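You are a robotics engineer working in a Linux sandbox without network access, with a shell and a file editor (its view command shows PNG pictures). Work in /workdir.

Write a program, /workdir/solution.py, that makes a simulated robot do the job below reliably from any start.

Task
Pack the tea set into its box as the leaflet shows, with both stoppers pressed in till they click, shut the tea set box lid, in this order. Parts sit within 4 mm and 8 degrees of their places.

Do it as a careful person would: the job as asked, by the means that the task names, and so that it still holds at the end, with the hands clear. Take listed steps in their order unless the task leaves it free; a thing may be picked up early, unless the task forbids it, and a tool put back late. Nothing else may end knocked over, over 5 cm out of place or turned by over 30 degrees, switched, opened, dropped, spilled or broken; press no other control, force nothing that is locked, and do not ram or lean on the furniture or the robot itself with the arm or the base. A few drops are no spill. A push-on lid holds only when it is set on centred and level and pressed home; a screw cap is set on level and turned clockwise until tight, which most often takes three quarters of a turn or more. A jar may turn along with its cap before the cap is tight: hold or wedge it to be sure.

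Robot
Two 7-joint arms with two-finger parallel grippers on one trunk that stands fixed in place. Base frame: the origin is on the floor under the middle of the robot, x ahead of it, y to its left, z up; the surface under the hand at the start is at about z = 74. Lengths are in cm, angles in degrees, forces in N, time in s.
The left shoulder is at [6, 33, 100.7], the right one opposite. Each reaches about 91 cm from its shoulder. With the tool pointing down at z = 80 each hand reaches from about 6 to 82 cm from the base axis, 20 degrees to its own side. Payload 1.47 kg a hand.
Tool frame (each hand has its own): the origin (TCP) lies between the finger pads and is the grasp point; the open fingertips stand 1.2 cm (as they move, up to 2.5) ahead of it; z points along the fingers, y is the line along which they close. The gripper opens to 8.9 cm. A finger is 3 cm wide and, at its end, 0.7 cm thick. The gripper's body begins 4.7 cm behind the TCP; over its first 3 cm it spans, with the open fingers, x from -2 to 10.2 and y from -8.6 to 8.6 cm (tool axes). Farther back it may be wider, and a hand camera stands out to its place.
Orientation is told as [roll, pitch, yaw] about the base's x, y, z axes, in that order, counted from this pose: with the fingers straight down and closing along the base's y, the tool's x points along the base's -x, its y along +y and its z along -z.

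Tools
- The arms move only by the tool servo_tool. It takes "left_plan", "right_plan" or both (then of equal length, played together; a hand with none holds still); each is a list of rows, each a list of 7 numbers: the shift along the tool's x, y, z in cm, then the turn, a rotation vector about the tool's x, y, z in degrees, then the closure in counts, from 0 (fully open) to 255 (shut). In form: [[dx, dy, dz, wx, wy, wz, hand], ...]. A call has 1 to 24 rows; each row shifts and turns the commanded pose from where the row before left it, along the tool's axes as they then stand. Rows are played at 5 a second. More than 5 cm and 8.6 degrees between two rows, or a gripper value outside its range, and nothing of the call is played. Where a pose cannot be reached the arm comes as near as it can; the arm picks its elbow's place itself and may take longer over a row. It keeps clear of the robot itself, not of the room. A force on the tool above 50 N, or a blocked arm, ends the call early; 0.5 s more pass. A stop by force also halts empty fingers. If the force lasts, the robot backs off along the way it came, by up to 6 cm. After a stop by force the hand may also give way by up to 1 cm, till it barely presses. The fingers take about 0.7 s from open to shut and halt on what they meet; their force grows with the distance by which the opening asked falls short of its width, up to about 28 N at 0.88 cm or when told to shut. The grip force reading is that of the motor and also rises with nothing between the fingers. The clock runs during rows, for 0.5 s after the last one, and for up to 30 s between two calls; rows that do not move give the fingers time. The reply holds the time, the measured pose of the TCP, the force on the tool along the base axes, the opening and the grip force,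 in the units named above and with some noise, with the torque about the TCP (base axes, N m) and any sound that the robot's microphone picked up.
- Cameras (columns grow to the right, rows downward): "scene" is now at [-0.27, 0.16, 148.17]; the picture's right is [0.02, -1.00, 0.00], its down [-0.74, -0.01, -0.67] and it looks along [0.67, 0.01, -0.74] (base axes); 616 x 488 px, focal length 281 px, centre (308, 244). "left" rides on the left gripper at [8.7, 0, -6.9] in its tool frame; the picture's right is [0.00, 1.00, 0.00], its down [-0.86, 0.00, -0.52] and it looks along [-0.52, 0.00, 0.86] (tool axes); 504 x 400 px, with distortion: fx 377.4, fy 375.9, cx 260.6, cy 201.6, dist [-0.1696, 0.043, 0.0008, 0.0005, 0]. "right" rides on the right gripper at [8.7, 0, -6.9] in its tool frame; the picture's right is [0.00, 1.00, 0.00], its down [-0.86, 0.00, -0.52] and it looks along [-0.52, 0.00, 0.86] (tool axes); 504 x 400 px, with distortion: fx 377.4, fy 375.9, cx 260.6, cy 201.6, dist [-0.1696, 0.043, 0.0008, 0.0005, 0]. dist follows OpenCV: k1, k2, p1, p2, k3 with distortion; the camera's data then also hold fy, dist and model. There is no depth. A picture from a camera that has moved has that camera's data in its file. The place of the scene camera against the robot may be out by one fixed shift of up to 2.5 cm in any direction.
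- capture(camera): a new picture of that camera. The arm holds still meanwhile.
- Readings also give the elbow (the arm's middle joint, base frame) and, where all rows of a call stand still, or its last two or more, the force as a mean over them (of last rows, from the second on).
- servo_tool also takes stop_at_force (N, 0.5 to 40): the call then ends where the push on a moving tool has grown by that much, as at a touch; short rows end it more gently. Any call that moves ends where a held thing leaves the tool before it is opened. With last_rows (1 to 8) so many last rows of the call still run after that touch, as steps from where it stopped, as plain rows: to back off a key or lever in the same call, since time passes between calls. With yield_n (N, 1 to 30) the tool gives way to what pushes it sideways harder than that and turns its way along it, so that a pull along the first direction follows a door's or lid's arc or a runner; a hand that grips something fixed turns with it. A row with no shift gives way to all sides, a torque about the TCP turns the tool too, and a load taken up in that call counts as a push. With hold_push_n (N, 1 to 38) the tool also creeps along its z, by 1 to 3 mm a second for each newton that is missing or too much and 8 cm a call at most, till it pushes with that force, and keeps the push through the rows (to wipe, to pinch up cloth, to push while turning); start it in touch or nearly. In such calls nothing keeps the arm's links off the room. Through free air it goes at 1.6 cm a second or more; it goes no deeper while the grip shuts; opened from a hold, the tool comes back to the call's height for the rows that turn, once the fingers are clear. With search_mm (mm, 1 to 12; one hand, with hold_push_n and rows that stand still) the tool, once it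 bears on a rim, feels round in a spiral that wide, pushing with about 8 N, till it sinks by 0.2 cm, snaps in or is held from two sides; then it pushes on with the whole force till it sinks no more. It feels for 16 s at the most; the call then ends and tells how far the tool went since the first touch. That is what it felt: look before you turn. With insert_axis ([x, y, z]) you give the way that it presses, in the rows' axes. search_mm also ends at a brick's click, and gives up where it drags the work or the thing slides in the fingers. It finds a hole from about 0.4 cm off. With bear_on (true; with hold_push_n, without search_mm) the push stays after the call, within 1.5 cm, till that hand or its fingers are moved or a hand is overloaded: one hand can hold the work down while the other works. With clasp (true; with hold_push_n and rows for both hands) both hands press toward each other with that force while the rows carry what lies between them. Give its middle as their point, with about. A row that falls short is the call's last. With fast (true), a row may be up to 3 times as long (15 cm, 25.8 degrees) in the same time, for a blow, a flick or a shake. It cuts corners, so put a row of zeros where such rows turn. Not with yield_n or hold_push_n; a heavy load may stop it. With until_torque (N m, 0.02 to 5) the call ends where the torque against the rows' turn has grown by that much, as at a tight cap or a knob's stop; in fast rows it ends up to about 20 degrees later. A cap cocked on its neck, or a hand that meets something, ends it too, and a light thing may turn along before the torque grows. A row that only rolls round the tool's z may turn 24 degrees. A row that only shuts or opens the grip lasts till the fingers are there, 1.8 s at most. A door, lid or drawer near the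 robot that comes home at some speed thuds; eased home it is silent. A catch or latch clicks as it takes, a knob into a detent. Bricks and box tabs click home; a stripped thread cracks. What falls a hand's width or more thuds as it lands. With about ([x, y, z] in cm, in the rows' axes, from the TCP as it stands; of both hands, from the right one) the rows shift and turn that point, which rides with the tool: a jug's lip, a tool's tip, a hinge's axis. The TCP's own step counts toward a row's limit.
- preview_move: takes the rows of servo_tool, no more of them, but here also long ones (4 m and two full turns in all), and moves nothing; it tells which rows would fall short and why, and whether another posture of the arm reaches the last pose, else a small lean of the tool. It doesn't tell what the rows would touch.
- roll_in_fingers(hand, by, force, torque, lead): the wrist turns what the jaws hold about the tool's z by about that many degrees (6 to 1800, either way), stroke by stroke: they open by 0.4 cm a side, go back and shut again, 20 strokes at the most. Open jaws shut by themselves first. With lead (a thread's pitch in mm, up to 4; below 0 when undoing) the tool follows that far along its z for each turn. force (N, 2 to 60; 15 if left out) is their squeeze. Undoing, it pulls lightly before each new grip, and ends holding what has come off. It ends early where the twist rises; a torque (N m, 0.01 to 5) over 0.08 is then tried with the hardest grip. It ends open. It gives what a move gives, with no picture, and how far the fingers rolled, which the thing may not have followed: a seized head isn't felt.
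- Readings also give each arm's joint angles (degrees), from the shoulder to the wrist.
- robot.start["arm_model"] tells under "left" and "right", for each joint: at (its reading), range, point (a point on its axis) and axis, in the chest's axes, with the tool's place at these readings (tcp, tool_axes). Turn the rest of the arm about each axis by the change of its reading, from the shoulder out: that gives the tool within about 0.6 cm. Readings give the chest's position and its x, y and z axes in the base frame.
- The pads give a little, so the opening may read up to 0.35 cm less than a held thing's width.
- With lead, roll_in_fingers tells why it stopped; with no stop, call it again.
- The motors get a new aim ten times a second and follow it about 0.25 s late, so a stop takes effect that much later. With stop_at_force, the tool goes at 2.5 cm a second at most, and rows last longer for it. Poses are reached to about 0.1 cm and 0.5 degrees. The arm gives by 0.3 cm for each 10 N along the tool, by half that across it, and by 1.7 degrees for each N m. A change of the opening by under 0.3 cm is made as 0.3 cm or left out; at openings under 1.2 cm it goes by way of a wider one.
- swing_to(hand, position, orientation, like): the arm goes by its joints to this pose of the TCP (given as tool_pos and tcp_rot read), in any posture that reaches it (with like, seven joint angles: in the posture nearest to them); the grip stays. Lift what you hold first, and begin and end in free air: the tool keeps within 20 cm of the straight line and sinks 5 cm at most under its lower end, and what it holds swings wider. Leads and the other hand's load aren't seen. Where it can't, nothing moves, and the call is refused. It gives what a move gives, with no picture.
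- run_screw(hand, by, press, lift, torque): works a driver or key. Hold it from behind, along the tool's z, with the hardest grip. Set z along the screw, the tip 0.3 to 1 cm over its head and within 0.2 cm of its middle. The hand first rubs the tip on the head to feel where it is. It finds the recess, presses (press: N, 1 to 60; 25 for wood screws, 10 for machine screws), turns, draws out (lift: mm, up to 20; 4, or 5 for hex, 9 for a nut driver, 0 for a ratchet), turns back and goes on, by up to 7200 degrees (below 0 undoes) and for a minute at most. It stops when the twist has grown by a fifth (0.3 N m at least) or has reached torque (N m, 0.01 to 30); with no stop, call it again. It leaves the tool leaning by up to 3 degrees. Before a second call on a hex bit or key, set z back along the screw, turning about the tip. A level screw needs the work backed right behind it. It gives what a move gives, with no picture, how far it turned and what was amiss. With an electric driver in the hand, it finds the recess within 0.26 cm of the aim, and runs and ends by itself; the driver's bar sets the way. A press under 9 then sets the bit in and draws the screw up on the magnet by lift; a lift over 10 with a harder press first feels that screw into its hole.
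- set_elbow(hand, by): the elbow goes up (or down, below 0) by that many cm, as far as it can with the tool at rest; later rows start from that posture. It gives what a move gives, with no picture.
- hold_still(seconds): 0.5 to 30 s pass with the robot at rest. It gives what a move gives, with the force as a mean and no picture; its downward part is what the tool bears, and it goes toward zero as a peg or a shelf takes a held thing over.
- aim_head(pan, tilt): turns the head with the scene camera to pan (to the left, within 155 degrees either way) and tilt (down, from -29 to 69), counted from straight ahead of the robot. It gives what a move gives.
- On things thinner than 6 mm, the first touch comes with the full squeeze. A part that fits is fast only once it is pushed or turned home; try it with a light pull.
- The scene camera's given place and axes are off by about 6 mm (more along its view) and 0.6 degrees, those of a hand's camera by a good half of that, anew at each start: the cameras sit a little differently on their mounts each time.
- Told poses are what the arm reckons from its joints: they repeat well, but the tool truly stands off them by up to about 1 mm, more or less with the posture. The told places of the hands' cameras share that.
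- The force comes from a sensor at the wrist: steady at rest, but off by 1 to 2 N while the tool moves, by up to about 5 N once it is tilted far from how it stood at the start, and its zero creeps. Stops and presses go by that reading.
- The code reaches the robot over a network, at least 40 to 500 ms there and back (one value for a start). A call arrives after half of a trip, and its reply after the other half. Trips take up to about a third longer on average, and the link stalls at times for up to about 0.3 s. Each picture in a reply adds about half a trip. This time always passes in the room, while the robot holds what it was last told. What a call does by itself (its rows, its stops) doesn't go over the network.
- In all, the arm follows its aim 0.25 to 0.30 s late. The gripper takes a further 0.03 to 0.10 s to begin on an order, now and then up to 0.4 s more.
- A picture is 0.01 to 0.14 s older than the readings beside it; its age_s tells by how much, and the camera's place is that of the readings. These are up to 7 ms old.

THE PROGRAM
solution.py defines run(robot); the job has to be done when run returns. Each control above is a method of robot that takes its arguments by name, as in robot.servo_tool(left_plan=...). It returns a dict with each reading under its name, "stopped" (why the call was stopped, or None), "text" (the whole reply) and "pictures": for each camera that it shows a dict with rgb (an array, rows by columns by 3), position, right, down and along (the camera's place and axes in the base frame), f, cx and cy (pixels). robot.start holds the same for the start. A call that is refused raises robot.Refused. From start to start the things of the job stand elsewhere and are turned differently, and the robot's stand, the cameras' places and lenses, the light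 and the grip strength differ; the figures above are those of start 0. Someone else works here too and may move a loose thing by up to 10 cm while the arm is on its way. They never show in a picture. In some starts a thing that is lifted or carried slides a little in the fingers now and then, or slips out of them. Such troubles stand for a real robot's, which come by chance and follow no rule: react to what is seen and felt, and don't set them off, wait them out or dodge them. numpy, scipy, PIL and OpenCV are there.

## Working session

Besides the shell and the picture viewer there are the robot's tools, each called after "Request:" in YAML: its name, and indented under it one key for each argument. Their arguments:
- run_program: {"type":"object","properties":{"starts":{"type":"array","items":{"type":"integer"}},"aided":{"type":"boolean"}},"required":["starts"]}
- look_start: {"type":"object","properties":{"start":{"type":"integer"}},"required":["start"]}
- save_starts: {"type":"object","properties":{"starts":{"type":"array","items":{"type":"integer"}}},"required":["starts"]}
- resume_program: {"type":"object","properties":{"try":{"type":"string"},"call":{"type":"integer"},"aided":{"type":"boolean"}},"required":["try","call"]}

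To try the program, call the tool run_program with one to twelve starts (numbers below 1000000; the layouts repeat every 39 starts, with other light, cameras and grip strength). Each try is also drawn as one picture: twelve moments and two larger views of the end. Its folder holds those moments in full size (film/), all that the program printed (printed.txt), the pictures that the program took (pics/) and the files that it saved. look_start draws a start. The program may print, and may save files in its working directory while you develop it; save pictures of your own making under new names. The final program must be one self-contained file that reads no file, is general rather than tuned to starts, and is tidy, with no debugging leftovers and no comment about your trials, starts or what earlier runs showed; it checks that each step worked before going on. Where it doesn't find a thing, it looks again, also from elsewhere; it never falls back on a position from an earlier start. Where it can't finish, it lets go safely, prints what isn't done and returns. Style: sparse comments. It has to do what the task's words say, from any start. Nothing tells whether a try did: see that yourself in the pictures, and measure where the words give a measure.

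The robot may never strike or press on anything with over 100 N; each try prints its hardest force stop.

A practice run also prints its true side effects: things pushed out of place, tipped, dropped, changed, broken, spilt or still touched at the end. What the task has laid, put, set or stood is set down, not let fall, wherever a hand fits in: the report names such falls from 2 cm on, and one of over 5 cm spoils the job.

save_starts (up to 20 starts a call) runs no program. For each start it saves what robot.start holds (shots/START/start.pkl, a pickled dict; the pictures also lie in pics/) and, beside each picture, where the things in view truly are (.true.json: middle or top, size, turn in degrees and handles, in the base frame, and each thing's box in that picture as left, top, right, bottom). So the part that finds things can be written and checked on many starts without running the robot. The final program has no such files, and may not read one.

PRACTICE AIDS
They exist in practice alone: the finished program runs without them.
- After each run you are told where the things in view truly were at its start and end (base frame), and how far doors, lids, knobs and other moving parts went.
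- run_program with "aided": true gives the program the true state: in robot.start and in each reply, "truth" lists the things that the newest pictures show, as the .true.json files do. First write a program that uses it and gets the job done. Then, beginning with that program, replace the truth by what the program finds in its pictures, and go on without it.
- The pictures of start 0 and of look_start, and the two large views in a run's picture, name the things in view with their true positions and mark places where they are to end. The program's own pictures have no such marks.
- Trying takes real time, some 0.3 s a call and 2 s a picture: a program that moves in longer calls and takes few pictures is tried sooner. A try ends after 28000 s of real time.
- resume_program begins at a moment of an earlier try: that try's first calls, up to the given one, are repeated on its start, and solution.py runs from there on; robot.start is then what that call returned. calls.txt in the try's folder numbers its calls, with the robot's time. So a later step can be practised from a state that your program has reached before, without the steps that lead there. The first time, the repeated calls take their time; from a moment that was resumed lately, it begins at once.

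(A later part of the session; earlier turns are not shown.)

```bash
cd /workdir; python3 - <<'E'
p='/workdir/src/a_models.py';s=open(p).read()
s=s.replace("import dataclass, field","import dataclass, field, replace")
s=s.replace("range(-30, 31, 15)], [(-4.6","range(-45, 46, 15)], [(-4.6")
s=s.replace("""    cloud: np.ndarray = None
""","""    cloud: np.ndarray = None
    leeway: float = 1.2         # by how much the fingers open wider than it is
""").replace("self.width + 1.2, OPEN","self.width + self.leeway, OPEN")
s=s.replace("WHITE_CADDY, BLACK_CADDY =","""# A scoop that lies across the reach is fetched nearer with a diagonal grip, in which it turns.
SCOOP_ASKEW = replace(SCOOP, profile=[(5.7, 0), (5.7, 1.5)], tips=0.3, contact=1.0, lobes=(), leeway=OPEN,
                      askew=[a + b for a in (0, 180) for b in (-45, -30, 30, 45)])
WHITE_CADDY, BLACK_CADDY =""")
open(p,'w').write(s)

p='/workdir/src/b_arm.py';s=open(p).read()
a=s.index("    def balls(self):");b=s.index("    def swing(")
s=s[:a]+'''    def balls(self, state):
        """The room that the arm takes up at this state."""
        links, radii = self.chain.balls(self.chain.solve(state[None])[0])
        hand = np.r_[BODY_BALLS, [(0, y, -2, 4) for y in (-2.5, 2.5)]]
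        return np.r_[np.c_[links[0], radii + 1.5], np.c_[apply(tool_frame(state), hand[:, :3]), hand[:, 3] + 1.5]]

'''+s[b:]
s=s.replace("        self.view = view\n","").replace("self.eye, self.balance, self.view =","self.eye, self.balance, self.wide_view =")
open(p,'w').write(s)

p='/workdir/src/f_plan.py';s=open(p).read()
s=s.replace("""        self.holder = None      # the arm that holds the lid
""","""        self.holds = {}         # the arms that hold the lid, with the room they take up
""")
s=s.replace("others = self.holder.balls() + [0, 0, 0, 1.5] if self.holder not in (None, arm) else np.zeros((0, 4))","others = np.vstack([np.zeros((0, 4))] + [taken for holder, taken in self.holds.items() if holder is not arm])")
s=s.replace("""        clear, short = np.full(len(states), 2.0), np.zeros(len(states))
        for height in (HOVER, 2.5, 1.2, 0.6, 0.3, 0):
            alive = np.flatnonzero((clear > 0.08) & (short == 0))
            if len(alive):
                gap = self.room(arm, shifted(states[alive], UP * height), kind.gape, ignore=part)
                stop = (gap <= 0.08) & (height < 0.5) & may_drop
                short[alive[stop]] = height + 0.3
                clear[alive[~stop]] = np.minimum(clear[alive[~stop]], gap[~stop])
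""","""        cost, short = np.zeros((2, len(states)))
        for height in (HOVER, 2.5, 1.2, 0.6, 0.3, 0):
            alive = np.flatnonzero(np.isfinite(cost) & (short == 0))
            if len(alive):
                gap = self.room(arm, shifted(states[alive], UP * height), kind.gape, ignore=part)
                stop = (gap <= 0.08) & (height < 0.5) & may_drop
                short[alive[stop]] = height + 0.3
                cost[alive] += np.where(stop | (gap > 0.08), -0.3 * np.clip(gap, 0, 1.5), np.inf)
""")
s=s.replace("""        cost = (0.025 * np.abs(options[:, 1]) + 2 * short - clear + 0.08 * np.maximum(wrist - 58, 0)
                + 0.02 * np.maximum(twist - 130, 0))
""","""        cost += (0.025 * np.abs(options[:, 1]) + 2 * short + 0.08 * np.maximum(wrist - 58, 0)
                 + 0.02 * np.maximum(twist - 130, 0))
""").replace("np.where(clear > 0.08, cost, np.inf).reshape(shape)","cost.reshape(shape)")
s=s.replace("""    def way(self, part, target, arms, pressed=False):""","""    def way(self, part, target, arms, kind=None):""")
s=s.replace("kind, ways = part.kind, []","kind, ways = kind or part.kind, []").replace("part, not pressed)","part, kind not in STOPPERS)")
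s=s.replace("ways.append(Way(cost[a, b, t], arm, ","ways.append(Way(cost[a, b, t], arm, kind, ").replace("    arm: Arm\n","    arm: Arm\n    kind: Kind\n")
a=s.index("    def can_take")
s=s[:a]+'''    def taking_cost(self, part, arms):
        return min(self.grips(arm, kind, part.pose, part, False)[1].min() + 3 * (kind is SCOOP_ASKEW)
                   for arm in arms for kind in grips_of(part))

    def staging(self, part, arms, seat):
        """A place on the table to which these arms can bring the part, and from which it can be packed."""
        world = self.world
        for kind in grips_of(part):
            takers = [arm for arm in arms if np.isfinite(self.grips(arm, kind, part.pose, part, False)[1]).any()]
            turns = range(0, kind.period, 45) or [0]
            for spot, turn in itertools.product(world.free_spots(kind, part) if takers else (), turns):
                target = frame(spot, yaw_of(world.box) + turn)
                if self.way(part, target, takers, kind):
                    with self.supposing(LID_OPEN, {}):
                        was, part.pose = part.pose, target
                        onward = self.way(part, world.seat_pose(seat), self.arms)
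                        part.pose = was
                    if onward:
                        return target, kind
        return None

    @contextmanager
    def supposing(self, angle, holds):
        before = self.world.angle, self.holds
        self.world.angle, self.holds = angle, holds
        try:
            yield
        finally:
            self.world.angle, self.holds = before

    def lid_grip(self, arm, lowest):
        """The best way for this arm to lead the lid from where it is down to an angle, or None."""
        anchors = [(0, 23.55, 0.3)] + [(u, r, 1.3) for u in (0.22 - HALF_X, HALF_X - 0.22) for r in (13, 19) if lowest > 50]
        tilts, angles = np.arange(-22.5, 91, 7.5), np.linspace(self.world.angle, lowest, 10)
        options = grid((90, -90), (-0.95, -0.5, 0, 0.5, 0.95), tilts)
        grips = []
        for anchor in anchors:
            width = 0.45 if anchor[0] else TAB_WIDTH
            history, costs = [], np.abs(options[:, 1]).reshape(-1, len(tilts)) * 0.5 + 2 * bool(anchor[0])
            for angle in angles:
                states = arm.chain.unwound(pinch_states(self.world.box, angle, anchor, width, options))
                with self.supposing(angle, self.holds):
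                    gap = self.room(arm, states, width + 1.6)
                    if not history:
                        gap[self.room(arm, backed_off(states, 3.5), width + 1.6) < 0.1] = -1
                reach = np.maximum(norm(backed_off(states, 24.7)[:, :3] - arm.chain.shoulder) - 58, 0)
                here = np.where(gap > 0.12, 0.015 * reach - 0.3 * np.minimum(gap, 0.5), np.inf).reshape(costs.shape)
                change = np.abs(tilts[:, None] - tilts)
                total = costs[:, None, :] + np.where(change < 16, 0.003 * change**2, np.inf)
                history.append(total.argmin(2))
                costs = total.min(2) + here
                if not np.isfinite(costs).any():
                    break
            else:
                row, column = np.unravel_index(costs.argmin(), costs.shape)
                columns = [column]
                for choice in history[:0:-1]:
                    columns.append(choice[row, columns[-1]])
                grips.append(LidGrip(costs.min(), arm, anchor, width, options[row * len(tilts), :2], angles[::-1], tilts[columns]))
        return min(grips, key=lambda grip: grip.cost, default=None)
'''
s=s.replace('''class Planner:''','''@dataclass
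class LidGrip:
    """A pinch on the lid's tab or side wall, about which the lid pivots as it swings."""
    cost: float
    arm: Arm
    anchor: tuple
    width: float
    stance: np.ndarray          # heading against the box, and the anchor's place across the pad
    angles: np.ndarray
    tilts: np.ndarray

    def state(self, box, angle):
        options = np.array([[*self.stance, np.interp(angle, self.angles, self.tilts)]])
        return self.arm.chain.unwound(pinch_states(box, angle, self.anchor, self.width, options)[0])


def pinch_states(box, angle, anchor, width, options):
    states = np.c_[np.zeros((len(options), 3)), yaw_of(box) + options[:, 0], options[:, 2]]
    R = tool_frame(states)
    return shifted(states, apply(lid_frame(box, angle), anchor) - R[:, :3, 0] * options[:, 1:2]
                   - R[:, :3, 2] * (tip_ahead(width) - 0.5))


def grips_of(part):
    return (SCOOP, SCOOP_ASKEW) if part.kind is SCOOP else (part.kind,)


class Planner:''')
open(p,'w').write(s)
p='/workdir/src/a_models.py';s=open(p).read()
s=s.replace("WHITE_STOPPER, BLACK_STOPPER = stopper","STOPPERS = WHITE_STOPPER, BLACK_STOPPER = stopper").replace("from collections import Counter\n","from collections import Counter\nfrom contextlib import contextmanager\n")
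open(p,'w').write(s)
E
cd dev; cat > tlid.py <<'E'
from tplan import *
for s in map(int,sys.argv[1:]) if sys.argv[1:] else range(39):
    w,arms,pl=setup(s);t0=time.time();G=[g for g in (pl.lid_grip(a,0) for a in arms) if g]
    if G:
        g=min(G,key=lambda g:g.cost)
        if s%6==0 or s in (3,7,15,26): print(s,[g.arm.side for g in G],'%.1f'%g.cost,g.stance,g.tilts,'%.1fs'%(time.time()-t0))
    else:
        for mid in (85,70,55):
            for a,b in (arms,arms[::-1]):
                g=pl.lid_grip(a,mid)
                if g:
                    with pl.supposing(mid,{a:a.balls(g.state(w.box,mid))}): g2=pl.lid_grip(b,0)
                    print(s,'relay',mid,a.side,np.array(g.anchor),g.stance,g.tilts[[0,-1]],g2 and (g2.stance,g2.tilts))
    for p in w.parts:
        if p.kind in (SCOOP,POT) and s in (3,5,14,25,30,10,11,35):
            r=[]
            for ang in (108,60,20):
                with pl.supposing(ang,{}): r.append(pl.taking_cost(p,arms))
            print('   ',s,p.kind.name,np.array(r))
E
python3 tlid.py
```

```text
0 ['left', 'right'] -1.0 [90.   0.5] [45. 45. 45. 45. 45. 45. 45. 45. 45. 45.] 0.2s
3 relay 85 left [ 0.   23.55  0.3 ] [90.   -0.95] [60. 60.] None
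3 relay 85 right [-17.98  13.     1.3 ] [90.  0.] [75. 75.] None
3 relay 70 left [ 0.   23.55  0.3 ] [90.   -0.95] [60. 60.] None
3 relay 70 right [-17.98  13.     1.3 ] [90.  0.] [75. 75.] (array([-90.  ,  -0.95]), array([-22.5, -22.5, -22.5, -22.5, -22.5, -22.5, -22.5, -22.5, -22.5, -22.5]))
3 relay 55 left [ 0.   23.55  0.3 ] [90.   -0.95] [75.  67.5] None
3 relay 55 right [-17.98  13.     1.3 ] [90.  0.] [75. 75.] (array([90.,  0.]), array([67.5, 67.5, 67.5, 67.5, 67.5, 67.5, 67.5, 67.5, 67.5, 60. ]))
    3 pot [-0.8 -0.8 -0.8]
    3 scoop [1.71 1.71 1.71]
    5 pot [-1.66 -1.66 -1.66]
    5 scoop [2.66 2.66 2.39]
6 ['left', 'right'] -1.0 [90.   0.5] [45. 45. 45. 45. 45. 45. 45. 45. 45. 45.] 0.3s
7 relay 85 left [ 0.   23.55  0.3 ] [90.  0.] [-7.5 -7.5] None
7 relay 85 right [ 0.   23.55  0.3 ] [90.  0.] [-15. -15.] None
7 relay 70 left [ 0.   23.55  0.3 ] [90.  0.] [-7.5 -7.5] None
7 relay 70 right [ 0.   23.55  0.3 ] [-90.    -0.95] [37.5 37.5] None
7 relay 55 left [ 0.   23.55  0.3 ] [90.    0.95] [-22.5 -22.5] None
7 relay 55 right [ 0.   23.55  0.3 ] [-90.    -0.95] [45. 45.] None
    10 pot [-2.48 -2.48 -2.48]
    10 scoop [ 2.86 -1.26 -1.26]
    11 pot [-2.24 -2.24 -2.24]
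    11 scoop [1.94 1.74 1.69]
12 ['left', 'right'] -1.0 [90.   0.5] [45. 45. 45. 45. 45. 45. 45. 45. 45. 45.] 0.3s
    14 pot [  inf   inf -1.38]
    14 scoop [2.29 1.96 1.96]
15 relay 85 left [17.98 13.    1.3 ] [90.  0.] [45. 45.] None
15 relay 85 right [17.98 13.    1.3 ] [90.  0.] [60. 60.] None
15 relay 70 left [ 0.   23.55  0.3 ] [-90.    -0.95] [60. 60.] None
15 relay 70 right [17.98 13.    1.3 ] [90.  0.] [60. 60.] None
15 relay 55 left [ 0.   23.55  0.3 ] [-90.    -0.95] [52.5 52.5] None
15 relay 55 right [17.98 13.    1.3 ] [90.  0.] [75. 60.] None
18 ['left'] -0.6 [90.   0.5] [45. 45. 45. 45. 45. 45. 45. 45. 45. 45.] 0.2s
24 ['left', 'right'] -0.7 [90.   0.5] [45. 45. 45. 45. 45. 45. 45. 45. 45. 45.] 0.2s
    25 pot [-1.2 -1.2 -1.2]
    25 scoop [inf inf inf]
26 relay 85 left [17.98 13.    1.3 ] [90.  0.] [82.5 82.5] (array([90.,  0.]), array([60. , 60. , 60. , 60. , 52.5, 52.5, 52.5, 52.5, 52.5, 52.5]))
26 relay 85 right [-17.98  13.     1.3 ] [90.  0.] [82.5 82.5] (array([90.,  0.]), array([60. , 60. , 60. , 60. , 52.5, 52.5, 52.5, 52.5, 52.5, 52.5]))
26 relay 70 left [17.98 13.    1.3 ] [90.  0.] [82.5 82.5] (array([90. ,  0.5]), array([52.5, 52.5, 52.5, 45. , 45. , 45. , 45. , 45. , 45. , 45. ]))
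26 relay 70 right [-17.98  13.     1.3 ] [90.  0.] [82.5 82.5] (array([90.,  0.]), array([60. , 60. , 60. , 60. , 60. , 52.5, 52.5, 52.5, 52.5, 52.5]))
26 relay 55 left [17.98 13.    1.3 ] [90.  0.] [82.5 82.5] (array([90.  ,  0.95]), array([37.5, 37.5, 37.5, 37.5, 37.5, 37.5, 37.5, 37.5, 37.5, 37.5]))
26 relay 55 right [-17.98  13.     1.3 ] [90.  0.] [82.5 82.5] (array([90.  ,  0.95]), array([37.5, 37.5, 37.5, 37.5, 37.5, 37.5, 37.5, 37.5, 37.5, 37.5]))
30 ['left', 'right'] -0.9 [90.   0.5] [45. 45. 45. 45. 45. 45. 45. 45. 45. 45.] 0.3s
    30 pot [-2.02 -2.02 -2.02]
    30 scoop [1.85 1.85 1.79]
    35 pot [ 0.42 -0.69 -1.93]
    35 scoop [  inf -1.37 -1.37]
36 ['left', 'right'] -1.0 [90.   0.5] [45. 45. 45. 45. 45. 45. 45. 45. 45. 45.] 0.3s
```

```bash
cd /workdir/dev; cat > /tmp/t.py <<'E'
import sys;sys.path.insert(0,'/workdir/dev')
from tplan import *
tilts=np.arange(-30,91,7.5)
for s in (7,15):
    w,arms,pl=setup(s);w.parts=[]
    for a in arms:
      for h in (90,-90):
        print(s,a.side,h)
        rows=[]
        for ang in (108,90,72,54,36,18,0):
            o=grid([h],(-.95,-.5,0,.5,.95),tilts);st=a.chain.unwound(pinch_states(w.box,ang,(0,23.55,.3),3.2,o))
            with pl.supposing(ang,{}): g=pl.room(a,st,4.8).reshape(5,-1)
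            ok=a.chain.solve(st)[1].reshape(5,-1)
            rows.append('%d:'%ang+''.join('#' if x>.12 else 'c' if k else '.' for x,k in zip(g.max(0),ok.any(0))))
        print('  ',*rows)
w,arms,pl=setup(25);p=w.loose(SCOOP)[0];a=arms[1]
for ask in (30,45,55,65):
    t=np.array([36,48,60,70.]);st=a.chain.unwound(grip_state(SCOOP_ASKEW,p.pose,90-ask+0*t,t))
    with pl.supposing(20,{}): print(ask,a.chain.solve(st)[1],pl.room(a,st,OPEN,ignore=p))
E
python3 /tmp/t.py
```

```text
7 left 90
   108:###############.. 90:##########....... 72:########......... 54:######........... 36:#####c........... 18:cc###............ 0:ccccc............
7 left -90
   108:################c 90:################# 72:.#############ccc 54:...#########ccccc 36:...c######ccccccc 18:....###cccccccccc 0:....ccccccccccccc
7 right 90
   108:###########...... 90:########......... 72:######........... 54:####c............ 36:###c............. 18:cc#.............. 0:ccc..............
7 right -90
   108:################c 90:.################ 72:...###########ccc 54:....c#######ccccc 36:.....c####ccccccc 18:......#cccccccccc 0:......ccccc.cccc.
15 left 90
   108:########......... 90:####............. 72:###.............. 54:###.............. 36:##c.............. 18:cc#.............. 0:ccc..............
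15 left -90
   108:.############.##c 90:.....############ 72:......########ccc 54:......######ccccc 36:......c###cccccc. 18:......#ccccccccc. 0:......cccccccccc.
15 right 90
   108:................. 90:................. 72:.............###. 54:..........######. 36:........########. 18:......##########. 0:.....#########cc.
15 right -90
   108:................. 90:................. 72:................. 54:................. 36:#................ 18:###.............. 0:####.............
30 [False False False False] [-2.35 -2.35 -2.35 -2.41]
45 [False  True  True False] [-1.34 -1.23 -3.13 -3.4 ]
55 [False  True False False] [-0.27 -0.61 -3.13 -3.4 ]
65 [False  True False False] [ 0.67 -0.6  -2.88 -3.17]
```

```bash
cd /workdir; python3 - <<'E'
p='/workdir/src/f_plan.py';s=open(p).read()
s=s.replace("def lid_grip(self, arm, lowest):","def lid_grip(self, arm, lowest, anchors):")
s=s.replace("        anchors = [(0, 23.55, 0.3)] + [(u, r, 1.3) for u in (0.22 - HALF_X, HALF_X - 0.22) for r in (13, 19) if lowest > 50]\n","")
s=s.replace("(-0.95, -0.5, 0, 0.5, 0.95), tilts)","(-1.2, -0.95, -0.5, 0, 0.5, 0.95), tilts)").replace("np.abs(options[:, 1]).reshape(-1, len(tilts)) * 0.5 + 2 * bool(anchor[0])","options[:, 1].reshape(-1, len(tilts))**4 + 2 * bool(anchor[0])")
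s=s.replace("TILTS = np.array([0, 12, 24, 36, 48, 60, -12.0])\n","""TILTS = np.array([0, 12, 24, 36, 48, 60, -12.0])
TAB = [(0, 23.55, 0.3)]
SIDE_WALLS = [(x, y, 1.3) for x in (0.22 - HALF_X, HALF_X - 0.22) for y in (13, 19)]
""")
s+='''
    def shutting(self):
        """Grips with the angles down to which they lead the lid: one hand, or one after the other."""
        direct = [grip for arm in self.arms if (grip := self.lid_grip(arm, 0, TAB))]
        if direct:
            return [(min(direct, key=lambda grip: grip.cost), 0)]
        relays = []
        for (one, other), angle in itertools.product(itertools.permutations(self.arms), (85, 70, 55)):
            if first := self.lid_grip(one, angle, SIDE_WALLS):
                with self.supposing(angle, {one: one.balls(first.state(self.world.box, angle))}):
                    if second := self.lid_grip(other, 0, TAB):
                        relays.append([(first, angle), (second, 0)])
        return min(relays, key=lambda relay: relay[0][0].cost + relay[1][0].cost, default=[])
'''
open(p,'w').write(s)
E
cd dev; cat > tlid.py <<'E'
from tplan import *
for s in map(int,sys.argv[1:]) if sys.argv[1:] else range(39):
    w,arms,pl=setup(s);t0=time.time();w.parts=[];R=pl.shutting()
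    if len(R)!=1 or abs(R[0][0].stance[1]-.5)>.1: print(s,*[(g.arm.side,a,np.array(g.anchor),g.stance,g.tilts[[0,3,6,9]],round(float(g.cost),1)) for g,a in R],'%.1fs'%(time.time()-t0))
E
python3 tlid.py
```

```text
3 ('left', 0, array([ 0.  , 23.55,  0.3 ]), array([90. , -1.2]), array([75. , 75. , 75. , 67.5]), 1.0) 0.2s
7 2.0s
15 2.0s
26 ('right', 70, array([-17.98,  13.  ,   1.3 ]), array([90.,  0.]), array([82.5, 82.5, 82.5, 82.5]), 0.5) ('left', 0, array([ 0.  , 23.55,  0.3 ]), array([90. ,  0.5]), array([60. , 60. , 52.5, 52.5]), -1.2) 3.0s
```

```bash
cd /workdir/dev; cat > /tmp/t.py <<'E'
import sys;sys.path.insert(0,'/workdir/dev')
from tplan import *
w,arms,pl=setup(7);w.parts=[];a=arms[0]
for ang in (0,6,12):
  for gx in (-1.2,-.95):
    o=grid([-90],[gx],(0,4,7.5,11,15));st=a.chain.unwound(pinch_states(w.box,ang,(0,23.55,.3),3.2,o))
    with pl.supposing(ang,{}):
        b=hand_balls(4.8,None);g=w.gaps(apply(tool_frame(st),b[:,:3]),b[:,3]);q,ok=a.chain.solve(st);print(ang,gx,g,ok,np.degrees(q[:,3]))
w,arms,pl=setup(15);w.parts=[];a,r=arms
for mid in (70,55,40):
  for anc in SIDE_WALLS:
    g=pl.lid_grip(a,mid,[anc])
    if g:
        B=a.balls(g.state(w.box,mid))
        with pl.supposing(mid,{}): g2=pl.lid_grip(r,0,TAB)
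        print(mid,anc,g.stance,g.tilts[0],g2 and (g2.stance,g2.tilts[-1]))
        if g2:
            with pl.supposing(mid,{a:B}): print('  ',pl.room(r,g2.state(w.box,mid)[None],4.8))
E
python3 /tmp/t.py
```

```text
0 -1.2 [ 0.59  0.29  0.02 -0.24 -0.54] [False  True  True  True  True] [28.05 49.81 59.42 66.84 73.81]
0 -0.95 [ 0.34  0.04 -0.22 -0.49 -0.79] [False  True  True  True  True] [33.83 51.51 60.69 67.9  74.72]
6 -1.2 [ 0.72  0.72  0.48  0.21 -0.09] [False  True  True  True  True] [26.44 49.53 59.3  66.84 73.94]
6 -0.95 [ 0.47  0.47  0.23 -0.04 -0.34] [False  True  True  True  True] [32.98 51.25 60.58 67.91 74.85]
12 -1.2 [0.73 0.72 0.72 0.66 0.36] [False  True  True  True  True] [29.41 50.32 59.96 67.47 74.59]
12 -0.95 [0.48 0.48 0.47 0.42 0.12] [False  True  True  True  True] [34.57 51.99 61.22 68.53 75.5 ]
70 (17.98, 13, 1.3) [90.  0.] 60.0 (array([90. ,  0.5]), np.float64(60.0))
   [-2.41]
70 (17.98, 19, 1.3) [90.  0.] 82.5 (array([90. ,  0.5]), np.float64(60.0))
   [-6.51]
55 (17.98, 13, 1.3) [90.  0.] 75.0 (array([90.,  0.]), np.float64(67.5))
   [-1.31]
55 (17.98, 19, 1.3) [90.   0.5] 90.0 (array([90.,  0.]), np.float64(67.5))
   [-1.5]
40 (17.98, 13, 1.3) [90.  0.] 90.0 (array([90.,  0.]), np.float64(67.5))
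   [0.79]
```

```bash
cd /workdir; python3 - <<'E'
p='/workdir/src/f_plan.py';s=open(p).read()
s=s.replace("np.arange(-22.5, 91, 7.5)","np.arange(-20, 91, 4)").replace("(85, 70, 55)):","(80, 60, 40)):").replace("for y in (13, 19)]","for y in (10, 15)]").replace("change < 16","change < 13")
open(p,'w').write(s)
p='/workdir/src/e_world.py';s=open(p).read()
s=s.replace("self.bare, self.tinted = np.zeros((2, len(self.cells)), bool)","self.bare = np.zeros(len(self.cells), bool)")
a=s.index("    def note(");b=s.index("    def update(")
s=s[:a]+'''    def note(self, view):
        """Enter what a picture shows: the parts on the table, and where it is bare."""
        patches, found = blobs(view), []
        for options, share, kind in detect(view, [patch for patch in patches if self.on_table(patch[1])]):
            at = options[kind][1][:3, 3]
            if self.on_table(at, 0.5):
                part = min(self.loose(), key=lambda p: norm(p.at - at), default=None)
                if part is None or norm(part.at - at) > 2.5:
                    part = Part(kind, options[kind][1])
                    self.parts.append(part)
                self.update(part, view, options, share)
                found.append(part)
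        for part in self.loose():
            if (part not in found and self.on_table(part.at) and self.in_view(view, part.at[None])[0]
                    and view.scale(part.at) > 0.4 * part.weight and likeness(view, part.kind, part.pose)[0] < 0.15):
                self.forget(part, 14)
        credit = self.in_view(view, self.cells) * 1.0
        for _, point, _ in patches:
            if all(norm(part.at - point) > part.kind.radius + 3 for part in self.parts):
                credit[norm(self.cells - point) < 3] *= 0.4
        self.seen += credit
        self.bare |= view.shows(self.cells) & (norm(view.sample(view.project(self.cells))[:, :2]) < 0.09)
        for part in self.loose():
            for x, r, _, top in part.kind.columns:
                self.bare |= norm(self.cells - apply(part.pose, (x, 0, 0))) < r + 1.5 + 0.5 * top
        taken = ndimage.binary_opening((self.on_table(self.cells, 1.5) & ~self.bare).reshape(self.SHAPE), np.ones((3, 3)))
        taken[0, 0] = True
        self.clutter = np.maximum(ndimage.distance_transform_edt(~taken) - 1, 0)

'''+s[b:]
a=s.index("    def map_clutter(");b=s.index("    def forget(")
s=s[:a]+s[b:]
s=s.replace("[:, :2]) < radius] = -1","[:, :2]) < radius] = 0").replace("(self.seen > 0)","(self.seen >= 1)")
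open(p,'w').write(s)
p='/workdir/src/a_models.py';s=open(p).read()
s=s.replace("    doubt: int = 0              # pictures that should have shown it and did not\n","")
open(p,'w').write(s)
p='/workdir/src/c_vision.py';s=open(p).read()
s=s.replace("def detect(view):","def detect(view, patches):").replace("in blobs(view):","in patches:")
s=s.replace('''def settle(view''','''def search(view, edges, pose, reach, width, turns=(0,), brighter_outside=False):
    """The pose on a grid around the given one whose edges lie on the strongest steps."""
    shifts = np.arange(-reach, reach + 1e-6, 1.2 * width)
    poses = pose @ np.array([frame((x, y, 0), a) for x, y, a in grid(shifts, shifts, turns)])
    pixels, normals = on_screen(view, edges[view.shows(apply(pose, edges[:, 0]))], poses)
    normals = normals * max(2.0, width * float(view.scale(pose[:3, 3])))
    change = view.sample(pixels + normals) - view.sample(pixels - normals)
    score = np.clip(np.nan_to_num(change[..., 2] if brighter_outside else step_size(change)), -0.1, 0.3)
    return poses[score.sum(1).argmax()]


def settle(view''')
a=s.index("    pose = frame(foot, turn)\n");b=s.index("def detect")
s=s[:a]+'''    pose = search(view, silhouette(view, kind, frame(foot, turn), 32), frame(foot, turn), 1.2, 0.2)
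    return fit_part(view, kind, pose, (1, 1, 0, 0, 0, 0 if kind.round else 10), (0.4, 0.2, 0.15))


'''+s[b:]
s=s.replace("turn=0.0, reach=1.2):","turn=0.0):")
s=s.replace("middle = np.nanmedian(view.sample(view.project(apply(pose, circle(0.7, 0.3, 12)))), 0)","middle = np.median(view.sample(view.project(apply(pose, circle(0.7, 0.3, 12))), outside=0), 0)")
open(p,'w').write(s)
E
cat > src/g_job.py <<'E'


# ---------------------------------------------------------------- the job

class Packer:
    def __init__(self, robot):
        self.robot, self.world = robot, World()
        self.arms = [Arm(robot, side) for side in SIDES]
        self.planner = Planner(self.world, self.arms)
        self.grips = {}

    def free_arms(self):
        return [arm for arm in self.arms if arm not in self.planner.holds]

    # Moving and looking

    def go(self, arm, goal, opening=None):
        opening = opening or arm.opening
        arm.grip(min(opening, arm.opening))
        stopped = arm.follow(self.planner.route(arm, goal, arm.opening))
        if stopped or norm(arm.state[:3] - goal[:3]) > 2:
            raise Mishap(f'the {arm.side} hand did not arrive: {stopped}')
        arm.grip(opening)

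    def park(self, arm):
        if norm(arm.state[:3] - arm.home[:3]) > 3:
            self.go(arm, arm.home)
        if abs(arm.read('joint angles')[2]) > 12:
            arm.swing(arm.home)

    def travel(self, arm, goal, opening=None):
        for other in self.free_arms():
            if other is not arm:
                self.park(other)
        self.go(arm, goal, opening)

    def look(self, arm):
        view = arm.look()
        view.solids = self.world.solids()
        for holder, balls in self.planner.holds.items():
            if holder is not arm:
                view.cover_balls(balls[:, :3], balls[:, 3] - 1.5)
        return view

    def viewpoints(self, arm, targets, distance):
        """Free states, at random, from which the hand's camera looks at the targets."""
        random = self.planner.random
        states = np.c_[np.zeros((len(targets), 3)), random.uniform(-180, 180, len(targets)),
                       random.choice([0, 15, 31, 31, 45, 60, 75], len(targets))]
        camera = tool_frame(states) @ CAMERA
        states = arm.chain.unwound(shifted(states, targets - distance * camera[:, :3, 2] - camera[:, :3, 3]))
        states = states[(states[:, 2] > TABLE + 11) & (np.abs(states[:, 3] - arm.chain.azimuth(states)) < 150)]
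        return states[self.planner.room(arm, states, OPEN, least=3) > 3] if len(states) else states

    def imagine(self, arm, state):
        return arm.wide_view.but(pose=tool_frame(state) @ CAMERA, solids=self.world.solids())

    def look_from_head(self):
        """Find the open box with the head's camera, which is turned if it has to be."""
        for aim in (None, (0, 45), (25, 45), (-25, 45), (0, 30)):
            if aim:
                self.robot.aim_head(pan=aim[0], tilt=aim[1])
            picture = self.robot.capture(camera='scene')['pictures']['scene']
            scene = View(picture, np.median(View(picture).tone[..., :2], (0, 1)))
            box, match = find_box(scene)
            if match > 0.75:
                return scene, box
        raise Mishap('the open box was not found')

    def prepare(self):
        for arm in self.arms[::-1]:
            arm.swing(arm.home)
            arm.wide_view = arm.look()
        scene, box = self.look_from_head()
        self.world.box = box
        self.world.furnish(scene)
        views = []
        for arm in self.arms:
            views += self.calibrate(arm)
            scene.pose = frame(self.world.box[:3, 3] - box[:3, 3]) @ scene.told
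            self.world.furnish(scene)
        for view in views:
            view.solids = self.world.solids()
            self.world.note(view)

    def calibrate(self, arm):
        """Look at the box from several sides, to find both it and how the camera sits on the hand."""
        world, views, headings = self.world, [], []
        for distance in (36, 21, 33, 21, 30, 36):
            targets = apply(world.box, self.planner.random.uniform((-9, -8, FOAM), (9, 3, FOAM), (400, 3)))
            edges = apply(world.box, BOX_EDGES[::8, 0])

            def merit(state):
                new = min((abs(wrap(state[3] - other)) for other in headings), default=0)
                return np.sqrt(self.imagine(arm, state).shows(edges).mean()) * (60 + new) - 0.3 * abs(state[4] - 20)

            state = max(self.viewpoints(arm, targets, distance), key=merit, default=None)
            if state is None:
                continue
            self.travel(arm, state, OPEN)
            view = self.look(arm)
            box, agree = find_pockets(view, world.box, 1.2 if views else 4.5)
            if agree > 0.4:
                world.box = box
                views.append(view)
                headings.append(state[3])
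            if len(views) == 4:
                break
        if len(views) < 2:
            raise Mishap(f'the {arm.side} camera could not make out the box')
        arm.eye, world.box = fit_mount(views, world.box)
        around = apply(world.box, outline(rectangle(-23, 23, -16, 11, 0), 1, True)[:, 0])
        tints = np.vstack([view.sample(view.project(around[view.shows(around)]))[:, :2] for view in views])
        arm.balance = np.nanmedian(tints, 0)
        for view in views:
            view.tone[..., :2] -= arm.balance
        return views

    def survey(self, enough, passes=1):
        """Look over the table till enough() holds or nothing is left to see."""
        world = self.world
        for _ in range(16):
            wanted = world.cells[(world.seen < passes) & world.on_table(world.cells, 2)][::3]
            if enough() or not len(wanted):
                break
            options = []
            for arm in self.free_arms():
                targets = self.planner.random.choice(wanted, 450)
                for state in self.viewpoints(arm, targets, 35 if passes == 1 else 27)[:90]:
                    effort = 150 + norm((state - arm.state) * [1, 1, 1, 0.2, 0.4]) + 0.7 * abs(state[4] - 31)
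                    gain = world.in_view(self.imagine(arm, state), wanted).sum()
                    options.append((gain / effort, arm, state))
            merit, arm, state = max(options, key=lambda option: option[0], default=(0, None, None))
            if merit == 0:
                break
            self.travel(arm, state, OPEN)
            world.note(self.look(arm))
        return enough()

    def refit_box(self, view, load=None):
        covered = view.covered.copy()
        for part in self.world.parts + [load] * bool(load):
            view.paint(apply(part.pose, part.kind.hull), covered, grow=3)
        box, agree = fit(view.but(covered=covered), lambda _: BOX_EDGES, self.world.box, (0.3, 0.3, 0.08, 0, 0, 0.3),
                         (0.5, 0.25, 0.12), brighter_outside=True)
        if agree > 0.5:
            self.world.set_box(box)
        return agree > 0.5

    # Taking and putting

    def reach_for(self, part, target, arms, kind):
        """Bring a hand over the part and look at it from there. Gives the way to move it."""
        for looks in range(4):
            way = self.planner.way(part, target(), arms, kind)
            if way is None:
                raise Mishap(f'no grip for the {part.kind.name}')
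            hover = shifted(way.take, UP * HOVER)
            near = norm((way.arm.state - hover) * [1, 1, 1, 0.06, 0.06]) < 1.5
            if not (near and looks):
                self.travel(way.arm, hover, way.kind.gape)
            if near and looks:
                return way
            self.inspect(self.look(way.arm), part)
        raise Mishap(f'the {part.kind.name} does not stay put')

    def inspect(self, view, part):
        kind = part.kind
        if not self.world.on_table(part.at):
            part.pose, agree = fit_part(view, kind, part.pose, (0.5, 0.5, 0.3, 6, 6, 5 * bool(kind.period)),
                                        (0.5, 0.25, 0.12), marks=True)
            return
        options = judge(view, kind.colour, part.at + UP * kind.height / 2, yaw_of(part.pose))
        if options:
            part.weight = 0
            self.world.update(part, view, options, 1.0)
        if kind not in options or options[kind][0] < 0.35:
            self.world.forget(part, 14)
            self.world.note(view)
        if part.kind is not kind or part not in self.world.parts:
            raise Mishap(f'the {kind.name} is not where it was seen')

    def take(self, part, way):
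        arm, kind = way.arm, way.kind
        arm.line(shifted(way.take, UP * 3), 1.0)
        if arm.line(way.take, 0.5, stop_at_force=6) and arm.state[2] > way.take[2] + 0.3:
            arm.line(shifted(way.take, UP * HOVER))
            raise Mishap(f'the fingers met something at the {kind.name}')
        arm.grip(max(kind.width - 1.0, 0))
        width = float(arm.read('opening'))
        if not kind.width - 0.6 < width < kind.width + (0.5 if kind is part.kind else 4):
            arm.grip(kind.gape)
            arm.line(shifted(way.take, UP * HOVER))
            raise Mishap(f'the fingers missed the {kind.name}')
        tool = arm.pose
        across = (part.at - tool[:3, 3]) @ tool[:3, 1] * tool[:3, 1]
        turn = wrap(arm.state[3] - yaw_of(part.pose), 180) if kind is SCOOP else 0
        arm.load = Part(kind, inverse(tool) @ frame(-across) @ part.pose @ frame(turn=turn))
        self.world.parts.remove(part)
        if stopped := arm.line(shifted(way.take, UP * HOVER), 1.0):
            raise Mishap(f'lifting the {kind.name} was stopped: {stopped}')

    def sight_load(self, arm):
        """Measure how the held part sits in the fingers. Gives the picture and the part's pose."""
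        view, tool, load = self.look(arm), arm.pose, arm.load
        width = float(arm.read('opening'))
        if width < load.kind.width - 0.75:
            raise Mishap(f'the {load.kind.name} slipped out of the fingers')
        tip = tip_ahead(width)
        fingers = [cuboid(tool, (-1.55, 1.55), y, (tip - 5, tip + 0.05))
                   for y in ((width / 2, width / 2 + 1.3), (-width / 2 - 1.3, -width / 2))]
        close = view.but(covered=0 * view.covered, solids=fingers)
        pose, agree = fit_part(close, load.kind, tool @ load.pose, (0.4, 0.1, 0.4, 1, 4, 3 * bool(load.kind.period)),
                               (0.8, 0.4, 0.2, 0.1), marks=True, axes=frame(turn=arm.state[3]))
        if agree > 0.4:
            load.pose = inverse(tool) @ pose
        return view, Part(load.kind, tool @ load.pose)

    def aim(self, arm, target, heading):
        """The state at which the held part stands upright at the target."""
        held, period = arm.load.pose, arm.load.kind.period
        state = np.array([0, 0, 0, heading, np.degrees(np.arctan2(held[0, 2], -held[2, 2]))])
        if period:
            state[3] += wrap(yaw_of(target) - yaw_of(tool_frame(state) @ held), period)
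        return shifted(state, target[:3, 3] - (tool_frame(state) @ held)[:3, 3])

    def put(self, way, seat):
        arm, world, kind = way.arm, self.world, way.kind
        for attempt in range(3):
            view, held = self.sight_load(arm)
            self.refit_box(view, held)
            target = world.seat_pose(seat)
            if seat.host:
                host = next(part for part in world.parts if part.kind is seat.host)
                target[:2, 3] = apply(host.pose, seat.at)[:2]
            goal = self.aim(arm, target, way.put[3])
            lowest = max(goal[2] + 0.05, way.put[2] + way.short - (0.1 if way.short else 1))
            goal[2] = lowest
            entry = (1.0 if seat.host else FOAM - seat.at[2]) + 0.4 - way.short
            if stopped := arm.line(shifted(goal, UP * entry), 0.8):
                raise Mishap(f'lowering the {kind.name} was stopped: {stopped}')
            arm.line(shifted(goal, UP * entry))
            arm.line(goal, 0.25, stop_at_force=5)
            if arm.state[2] < goal[2] + 0.45:
                break
            arm.line(shifted(goal, UP * HOVER), 1.0)
        else:
            raise Mishap(f'the {kind.name} does not go into its place')
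        clicked = arm.heard('snap')
        if kind in STOPPERS and not clicked:
            arm.line(shifted(goal, -UP * 0.9), 0.15, stop_at_force=17)
            clicked = arm.heard('snap')
        part = Part(kind, target, seat=seat)
        self.release(arm, part)
        return part, clicked

    def release(self, arm, part):
        arm.grip(arm.load.kind.gape)
        arm.load = None
        self.world.parts.append(part)
        arm.line(shifted(arm.state, UP * HOVER), 1.0)

    def sits_well(self, arm, part):
        view, seat, kind = self.look(arm), part.seat, part.kind
        self.refit_box(view)
        pose, agree = fit_part(view, kind, part.pose, (0.4, 0.4, 0.15, 2, 2, 4 * bool(kind.period)),
                               (0.5, 0.25, 0.12), marks=True)
        off = inverse(self.world.seat_pose(seat)) @ pose
        part.pose = pose
        return agree > 0.4 and norm(off[:3, 3]) < 0.4 and lean_of(off) < 6 and abs(yaw_of(off)) < 6

    def pack(self, part, seat):
        way = self.reach_for(part, lambda: self.world.seat_pose(seat), self.free_arms(), part.kind)
        self.take(part, way)
        self.go(way.arm, shifted(way.put, UP * HOVER))
        part, clicked = self.put(way, seat)
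        if not self.sits_well(way.arm, part) or (part.kind in STOPPERS and not clicked):
            print('doubt', part.kind.name, clicked)

    def stage(self, part, seat):
        """Move the part to a place on the table from which it can be packed."""
        staging = self.planner.staging(part, self.free_arms(), seat)
        if staging is None:
            return False
        target, kind = staging
        way = self.reach_for(part, lambda: target, self.free_arms(), kind)
        self.take(part, way)
        self.go(way.arm, shifted(way.put, UP * HOVER))
        self.set_down(way.arm, part, way.put)
        return True

    def set_down(self, arm, part, goal):
        arm.line(shifted(goal, UP * 1.5), 1.0)
        arm.line(goal, 0.25, stop_at_force=3)
        pose = arm.pose @ arm.load.pose
        part.pose = frame([*pose[:2, 3], TABLE], yaw_of(pose) if part.kind.period else 0)
        part.weight = part.turn_weight = 0
        self.release(arm, part)
        self.world.note(self.look(arm))

    # The lid

    def take_lid(self, grip):
        arm, state = grip.arm, grip.state(self.world.box, self.world.angle)
        self.travel(arm, backed_off(state, 3.5), grip.width + 1.6)
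        if arm.line(state, 0.5, stop_at_force=4):
            arm.line(backed_off(state, 3.5))
            raise Mishap('the fingers met something at the lid')
        arm.grip(max(grip.width - 0.35, 0))
        self.grips[arm] = grip
        self.planner.holds[arm] = arm.balls(state)

    def swing_lid(self, grip, angle):
        world, arm = self.world, grip.arm
        angles = between(np.full(5, world.angle), np.full(5, float(angle)), 5, 99)[:, 0]
        if angle == 0:
            angles = np.r_[angles[angles > 8], 7, 5, 3.5, 2.2, 1.2, 0.4]
        stopped = arm.follow(np.array([grip.state(world.box, a) for a in angles]))
        world.angle = angle
        self.planner.holds[arm] = arm.balls(arm.state)
        if stopped:
            raise Mishap(f'swinging the lid was stopped: {stopped}')

    def let_lid_go(self, grip):
        arm = grip.arm
        arm.grip(grip.width + 1.6)
        del self.planner.holds[arm], self.grips[arm]
        arm.line(backed_off(arm.state, 3.5), 1.0)

    @contextmanager
    def lid_held(self, grip, angle):
        self.take_lid(grip)
        self.swing_lid(grip, angle)
        try:
            yield
        finally:
            worker = self.free_arms()[0]
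            self.recover(worker)
            self.park(worker)
            self.swing_lid(grip, LID_OPEN)
            self.let_lid_go(grip)

    def lid_holds(self):
        """Ways to hold the lid part way down: (grip, angle, the other arm)."""
        for (holder, worker), angle in itertools.product(itertools.permutations(self.arms), (20, 45, 70)):
            if grip := self.planner.lid_grip(holder, angle, TAB + SIDE_WALLS * (angle > 40)):
                yield grip, angle, worker

    def seat_for(self, part):
        return next((seat for seat in SEATS if seat.kind is part.kind and not self.world.filling(seat)), None)

    def clear_behind_lid(self, wanted):
        """One hand holds the lid down while the other fetches what stands behind it."""
        planner, world = self.planner, self.world
        blocked = [part for part in world.loose() if self.seat_for(part)
                   and (part is wanted or planner.taking_cost(part, self.arms) == np.inf)]
        options = []
        for grip, angle, worker in self.lid_holds():
            with planner.supposing(angle, {grip.arm: grip.arm.balls(grip.state(world.box, angle))}):
                costs = {part: planner.taking_cost(part, [worker]) for part in blocked}
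                if costs[wanted] < np.inf:
                    options.append((sum(min(cost, 5) for cost in costs.values()) + grip.cost, grip, angle, costs))
        for _, grip, angle, costs in sorted(options, key=lambda option: option[0]):
            worker = next(arm for arm in self.arms if arm is not grip.arm)
            with planner.supposing(angle, {grip.arm: grip.arm.balls(grip.state(world.box, angle))}):
                if not planner.staging(wanted, [worker], self.seat_for(wanted)):
                    continue
            with self.lid_held(grip, angle):
                for part in sorted(blocked, key=costs.get):
                    if part in world.parts:
                        self.stage(part, self.seat_for(part))
            return True
        return False

    def shut(self):
        steps = self.planner.shutting()
        if not steps:
            raise Mishap('no grip on the lid')
        for grip, angle in steps:
            self.take_lid(grip)
            for other in [other for other in self.grips.values() if other is not grip]:
                self.let_lid_go(other)
                self.park(other.arm)
            self.swing_lid(grip, angle)
        self.let_lid_go(grip)

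    # The whole

    def find(self, kind):
        """Loose parts of this kind; looks for them if none is known."""
        world = self.world

        def known():
            return bool(world.loose(kind))

        if not self.survey(known):
            for grip, angle, _ in list({hold[0].arm: hold for hold in list(self.lid_holds())[::-1]}.values()):
                if not known():
                    with self.lid_held(grip, angle):
                        self.survey(known)
        if not self.survey(known, 2):
            world.seen[:] = 0
            self.survey(known)
        return world.loose(kind)

    def fill(self, seat):
        parts = self.find(seat.kind)
        if not parts:
            raise Mishap(f'no {seat.kind.name} was found')
        ways = {part: way for part in parts if (way := self.planner.way(part, self.world.seat_pose(seat), self.arms))}
        if ways:
            self.pack(min(ways, key=lambda part: ways[part].cost), seat)
        elif not any(self.stage(part, seat) or self.clear_behind_lid(part) for part in parts):
            raise Mishap(f'the {seat.kind.name} cannot be reached')

    def recover(self, arm):
        if arm.load:
            pose = arm.pose @ arm.load.pose
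            self.world.forget(Part(arm.load.kind, pose), 20)
            arm.load = None
            arm.grip(OPEN)

    def work(self):
        world = self.world
        self.prepare()
        self.survey(lambda: not world.missing())
        tries = Counter()
        while True:
            packed = [part.kind for part in world.parts if part.seat]
            todo = [seat for seat in SEATS if not world.filling(seat) and tries[seat] < 5 and seat.host in [None] + packed]
            if not todo:
                break
            tries[todo[0]] += 1
            try:
                self.fill(todo[0])
            except Mishap as mishap:
                print(f'{mishap}; looking again')
                for arm in self.arms:
                    self.recover(arm)
        self.shut()
        for arm in self.arms:
            self.park(arm)


def run(robot):
    Packer(robot).work()
E
python3 - <<'E'
p='/workdir/src/c_vision.py';s=open(p).read()
a=s.index("def detect")
s=s[:a]+'''def judge(view, colour, point, turn):
    """{kind: (score, pose, share in view)} for the kinds that could stand near a point."""
    options = {}
    for kind in KINDS:
        if kind.colour == colour:
            pose, agree = settle(view, kind, point, turn)
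            score, shown = likeness(view, kind, pose)
            if shown > 0.55 and score * agree > 0.3:
                options[kind] = score * agree * min(1, shown / 0.8), pose, shown
    return options


def detect(view, patches):
    """Parts that stand on the table: the options for each, and the likeliest kind."""
    groups = [(options, max(options, key=lambda k: options[k][0]))
              for patch in patches if (options := judge(view, *patch))]
    kept = []
    for options, kind in sorted(groups, key=lambda g: -g[0][g[1]][0] - 0.15 * g[1].radius):
        score, pose, _ = options[kind]
        if score > 0.5 and all(norm((pose - o[k][1])[:2, 3]) > 0.85 * (kind.radius + k.radius) for o, k in kept):
            kept.append((options, kind))
    return kept


def find_pockets(view, box, reach):
    """The box's pose from the pockets in its foam, and the share of their edges that agree."""
    box = search(view, BOX_EDGES[::3], box, reach, 0.35, (-2, 0, 2) if reach > 2 else (0,), True)
    return fit(view, lambda _: BOX_EDGES, box, (1, 1, 0.3, 0, 0, 2), (0.8, 0.4, 0.2), True)


def fit_mount(views, box):
    """How the camera sits on its hand, and the box's pose, from several views of the pockets."""
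    box = frame([*box[:2, 3], TABLE], yaw_of(box))

    def placed(x):
        for view in views:
            view.mount(x)
        return box @ frame((x[6], x[7], 0), x[8])

    x = np.zeros(9)
    for span in (0.9, 0.5, 0.25, 0.15):
        found = [find_edges(view, BOX_EDGES, pose, span, True) for pose in [placed(x)] for view in views]
        x = adjust(lambda y: np.concatenate([misfit(view, pose, edges) for pose in [placed(y)]
                                             for view, edges in zip(views, found)]),
                   x, [0.15] * 3 + [0.2] * 3 + [2, 2, 2], max(0.7, 4 * span))
    return x[:6], placed(x)
'''
open(p,'w').write(s)
p='/workdir/src/e_world.py';s=open(p).read()
s=s.replace("for options, share, kind in detect(","for options, kind in detect(").replace("self.update(part, view, options, share)","self.update(part, view, options)")
s=s.replace("""    def update(self, part, view, options, share):
        weight = share**2 *""","""    def update(self, part, view, options):
        weight = max(option[2] for option in options.values())**2 *""").replace("for kind, (score, _) in options.items():","for kind, (score, _, _) in options.items():")
open(p,'w').write(s)
p='/workdir/src/g_job.py';s=open(p).read()
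s=s.replace("self.world.update(part, view, options, 1.0)","self.world.update(part, view, options)")
open(p,'w').write(s)
E
cat > dev/trace.py <<'E'


# ---- development tracing
import pickle, traceback, sys, time
_LOG, _PICS, _TXT = [], [], []
np.set_printoptions(precision=2, suppress=True, linewidth=200)
def _say(*a): _TXT.append(' '.join(str(x) for x in a))
class _Robot:
    def __init__(s, r): s.r, s.start, s.Refused, s.n, s.clock, s.truth = r, r.start, r.Refused, 0, 0, []
    def __getattr__(s, name):
        def call(**k):
            out = getattr(s.r, name)(**k); s.n += 1; s.clock = out.get('clock', s.clock)
            who = [f.name for f in traceback.extract_stack()[:-1] if f.name not in ('w', '<module>', 'run', 'work', 'play', 'follow', '_run0') and 'solution' in f.filename][-4:]
            if name == 'capture':
                p = dict(out['pictures'][k['camera']]); p['rgb'] = cv2.imencode('.png', p['rgb'])[1]
                arm = next((a for a in _P.arms if a.side == k['camera']), None); s.truth = out.get('truth', [])
                _PICS.append(dict(n=s.n, who=who, pic=p, side=k['camera'], truth=s.truth, tool=arm and arm.pose, opening=arm and float(arm.read('opening')), eye=arm and arm.eye.copy(), balance=arm and arm.balance.copy(),
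                                  box=_P.world.box.copy(), angle=_P.world.angle, load=arm and arm.load and (arm.load.kind.name, arm.load.pose.copy()), parts=[(q.kind.name, q.pose.copy(), q.seat and SEATS.index(q.seat)) for q in _P.world.parts]))
                _say(s.n, 'PIC', len(_PICS) - 1, k['camera'], '>'.join(who))
            else:
                h = k.get('hand') or ('left' if 'left_plan' in k else 'right')
                heard = [l for l in out['text'].splitlines() if l.startswith('heard')]
                _say(s.n, '%.0f' % s.clock, h[0], '>'.join(who), len(k.get(h + '_plan', [])), np.array(out[h + '_tool_pos']), np.array(out[h + '_tcp_rot']), 'F', np.array(out[h + '_wrist_force']), 'o', out[h + '_opening'], out[h + '_grip_force'], 'J3 %.0f' % out[h + '_joint angles'][2], *heard, (out['stopped'] or '')[:90])
            return out
        return call
def _wrap(name):
    f = globals()[name]
    def w(view, *a, **k):
        r = f(view, *a, **k)
        caller = sys._getframe(1).f_code.co_name
        if caller not in ('settle', 'fit_part', 'judge', 'find_pockets'):
            T0 = a[1] if name != 'find_pockets' else a[0]; B = k.get('axes'); B = T0 if B is None else B
            _say('   ', caller, getattr(a[0], 'name', 'box'), 'agree %.2f' % r[1], 'd', B[:3, :3].T @ (r[0] - T0)[:3, 3], 'rot', B[:3, :3].T @ Rotation.from_matrix(r[0][:3, :3] @ T0[:3, :3].T).as_rotvec(degrees=True))
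        return r
    globals()[name] = w
for _n in ('fit', 'fit_part', 'find_pockets'): _wrap(_n)
_judge = judge
def judge(view, colour, point, turn):
    o = _judge(view, colour, point, turn)
    if sys._getframe(1).f_code.co_name == 'inspect': _say('    judge', [(k.name, round(v[0], 2), (v[1][:2, 3] - point[:2]).round(2).tolist()) for k, v in o.items()])
    return o
_print = print
def print(*a): _say('!!', *a); _print('[%d]' % _P.robot.n, *a)
def _meth(cls, name, show):
    f = getattr(cls, name)
    def w(self, *a, **k):
        r = f(self, *a, **k); _say('  ##', name, show(self, a, r)); return r
    setattr(cls, name, w)
_meth(Packer, 'calibrate', lambda s, a, r: (a[0].eye, a[0].balance, s.world.box[:3, 3], round(yaw_of(s.world.box), 2)))
_meth(World, 'note', lambda s, a, r: 'missing ' + ','.join(k.name for k in s.missing().elements()) + ' | extra ' + ','.join(k.name for k in (Counter(p.kind for p in s.parts) - Counter(q.kind for q in SEATS)).elements()))
_meth(Packer, 'reach_for', lambda s, a, r: (a[0].kind.name, a[0].at, round(yaw_of(a[0].pose)), r.arm.side, r.take, r.put, r.short))
_Packer = Packer
def Packer(robot):
    global _P
    _P = _Packer(robot); return _P
_run0 = run
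def run(robot):
    t0 = time.process_time()
    try: _run0(_Robot(robot))
    except Exception: _print(traceback.format_exc()[-700:]); _say(traceback.format_exc())
    finally:
        open('trace.txt', 'w').write('\n'.join(_TXT)); pickle.dump(_PICS, open('pics.pkl', 'wb'))
        np.savez_compressed('map.npz', seen=_P.world.seen, bare=_P.world.bare, clutter=_P.world.clutter)
        _print('calls', _P.robot.n, 'pics', len(_PICS), 'cpu %.0f' % (time.process_time() - t0))
E
cat > dev/build.sh <<'E'
#!/bin/sh
cd /workdir; cat src/*.py > solution.py; [ "$1" = final ] || cat dev/trace.py >> solution.py; python3 -c "import ast;ast.parse(open('solution.py').read())"
E
chmod +x dev/build.sh; dev/build.sh; python3 -m pyflakes solution.py 2>&1 | head; cd dev; python3 tlid.py 3 7 15 26
```

```text
python3.13: No module named pyflakes
3 ('right', 40, array([-17.98,  15.  ,   1.3 ]), array([90.,  0.]), array([88, 88, 88, 88]), 0.6) ('left', 0, array([ 0.  , 23.55,  0.3 ]), array([90. ,  0.5]), array([64, 64, 64, 64]), -1.4) 4.1s
7 ('left', 0, array([ 0.  , 23.55,  0.3 ]), array([-90. ,  -1.2]), array([ 4, 16, 20, 20]), 1.4) 0.4s
15 3.1s
26 ('right', 40, array([-17.98,  15.  ,   1.3 ]), array([90.,  0.]), array([88, 84, 84, 84]), 0.6) ('left', 0, array([ 0.  , 23.55,  0.3 ]), array([90.,  0.]), array([68, 72, 72, 76]), -1.4) 4.4s
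```

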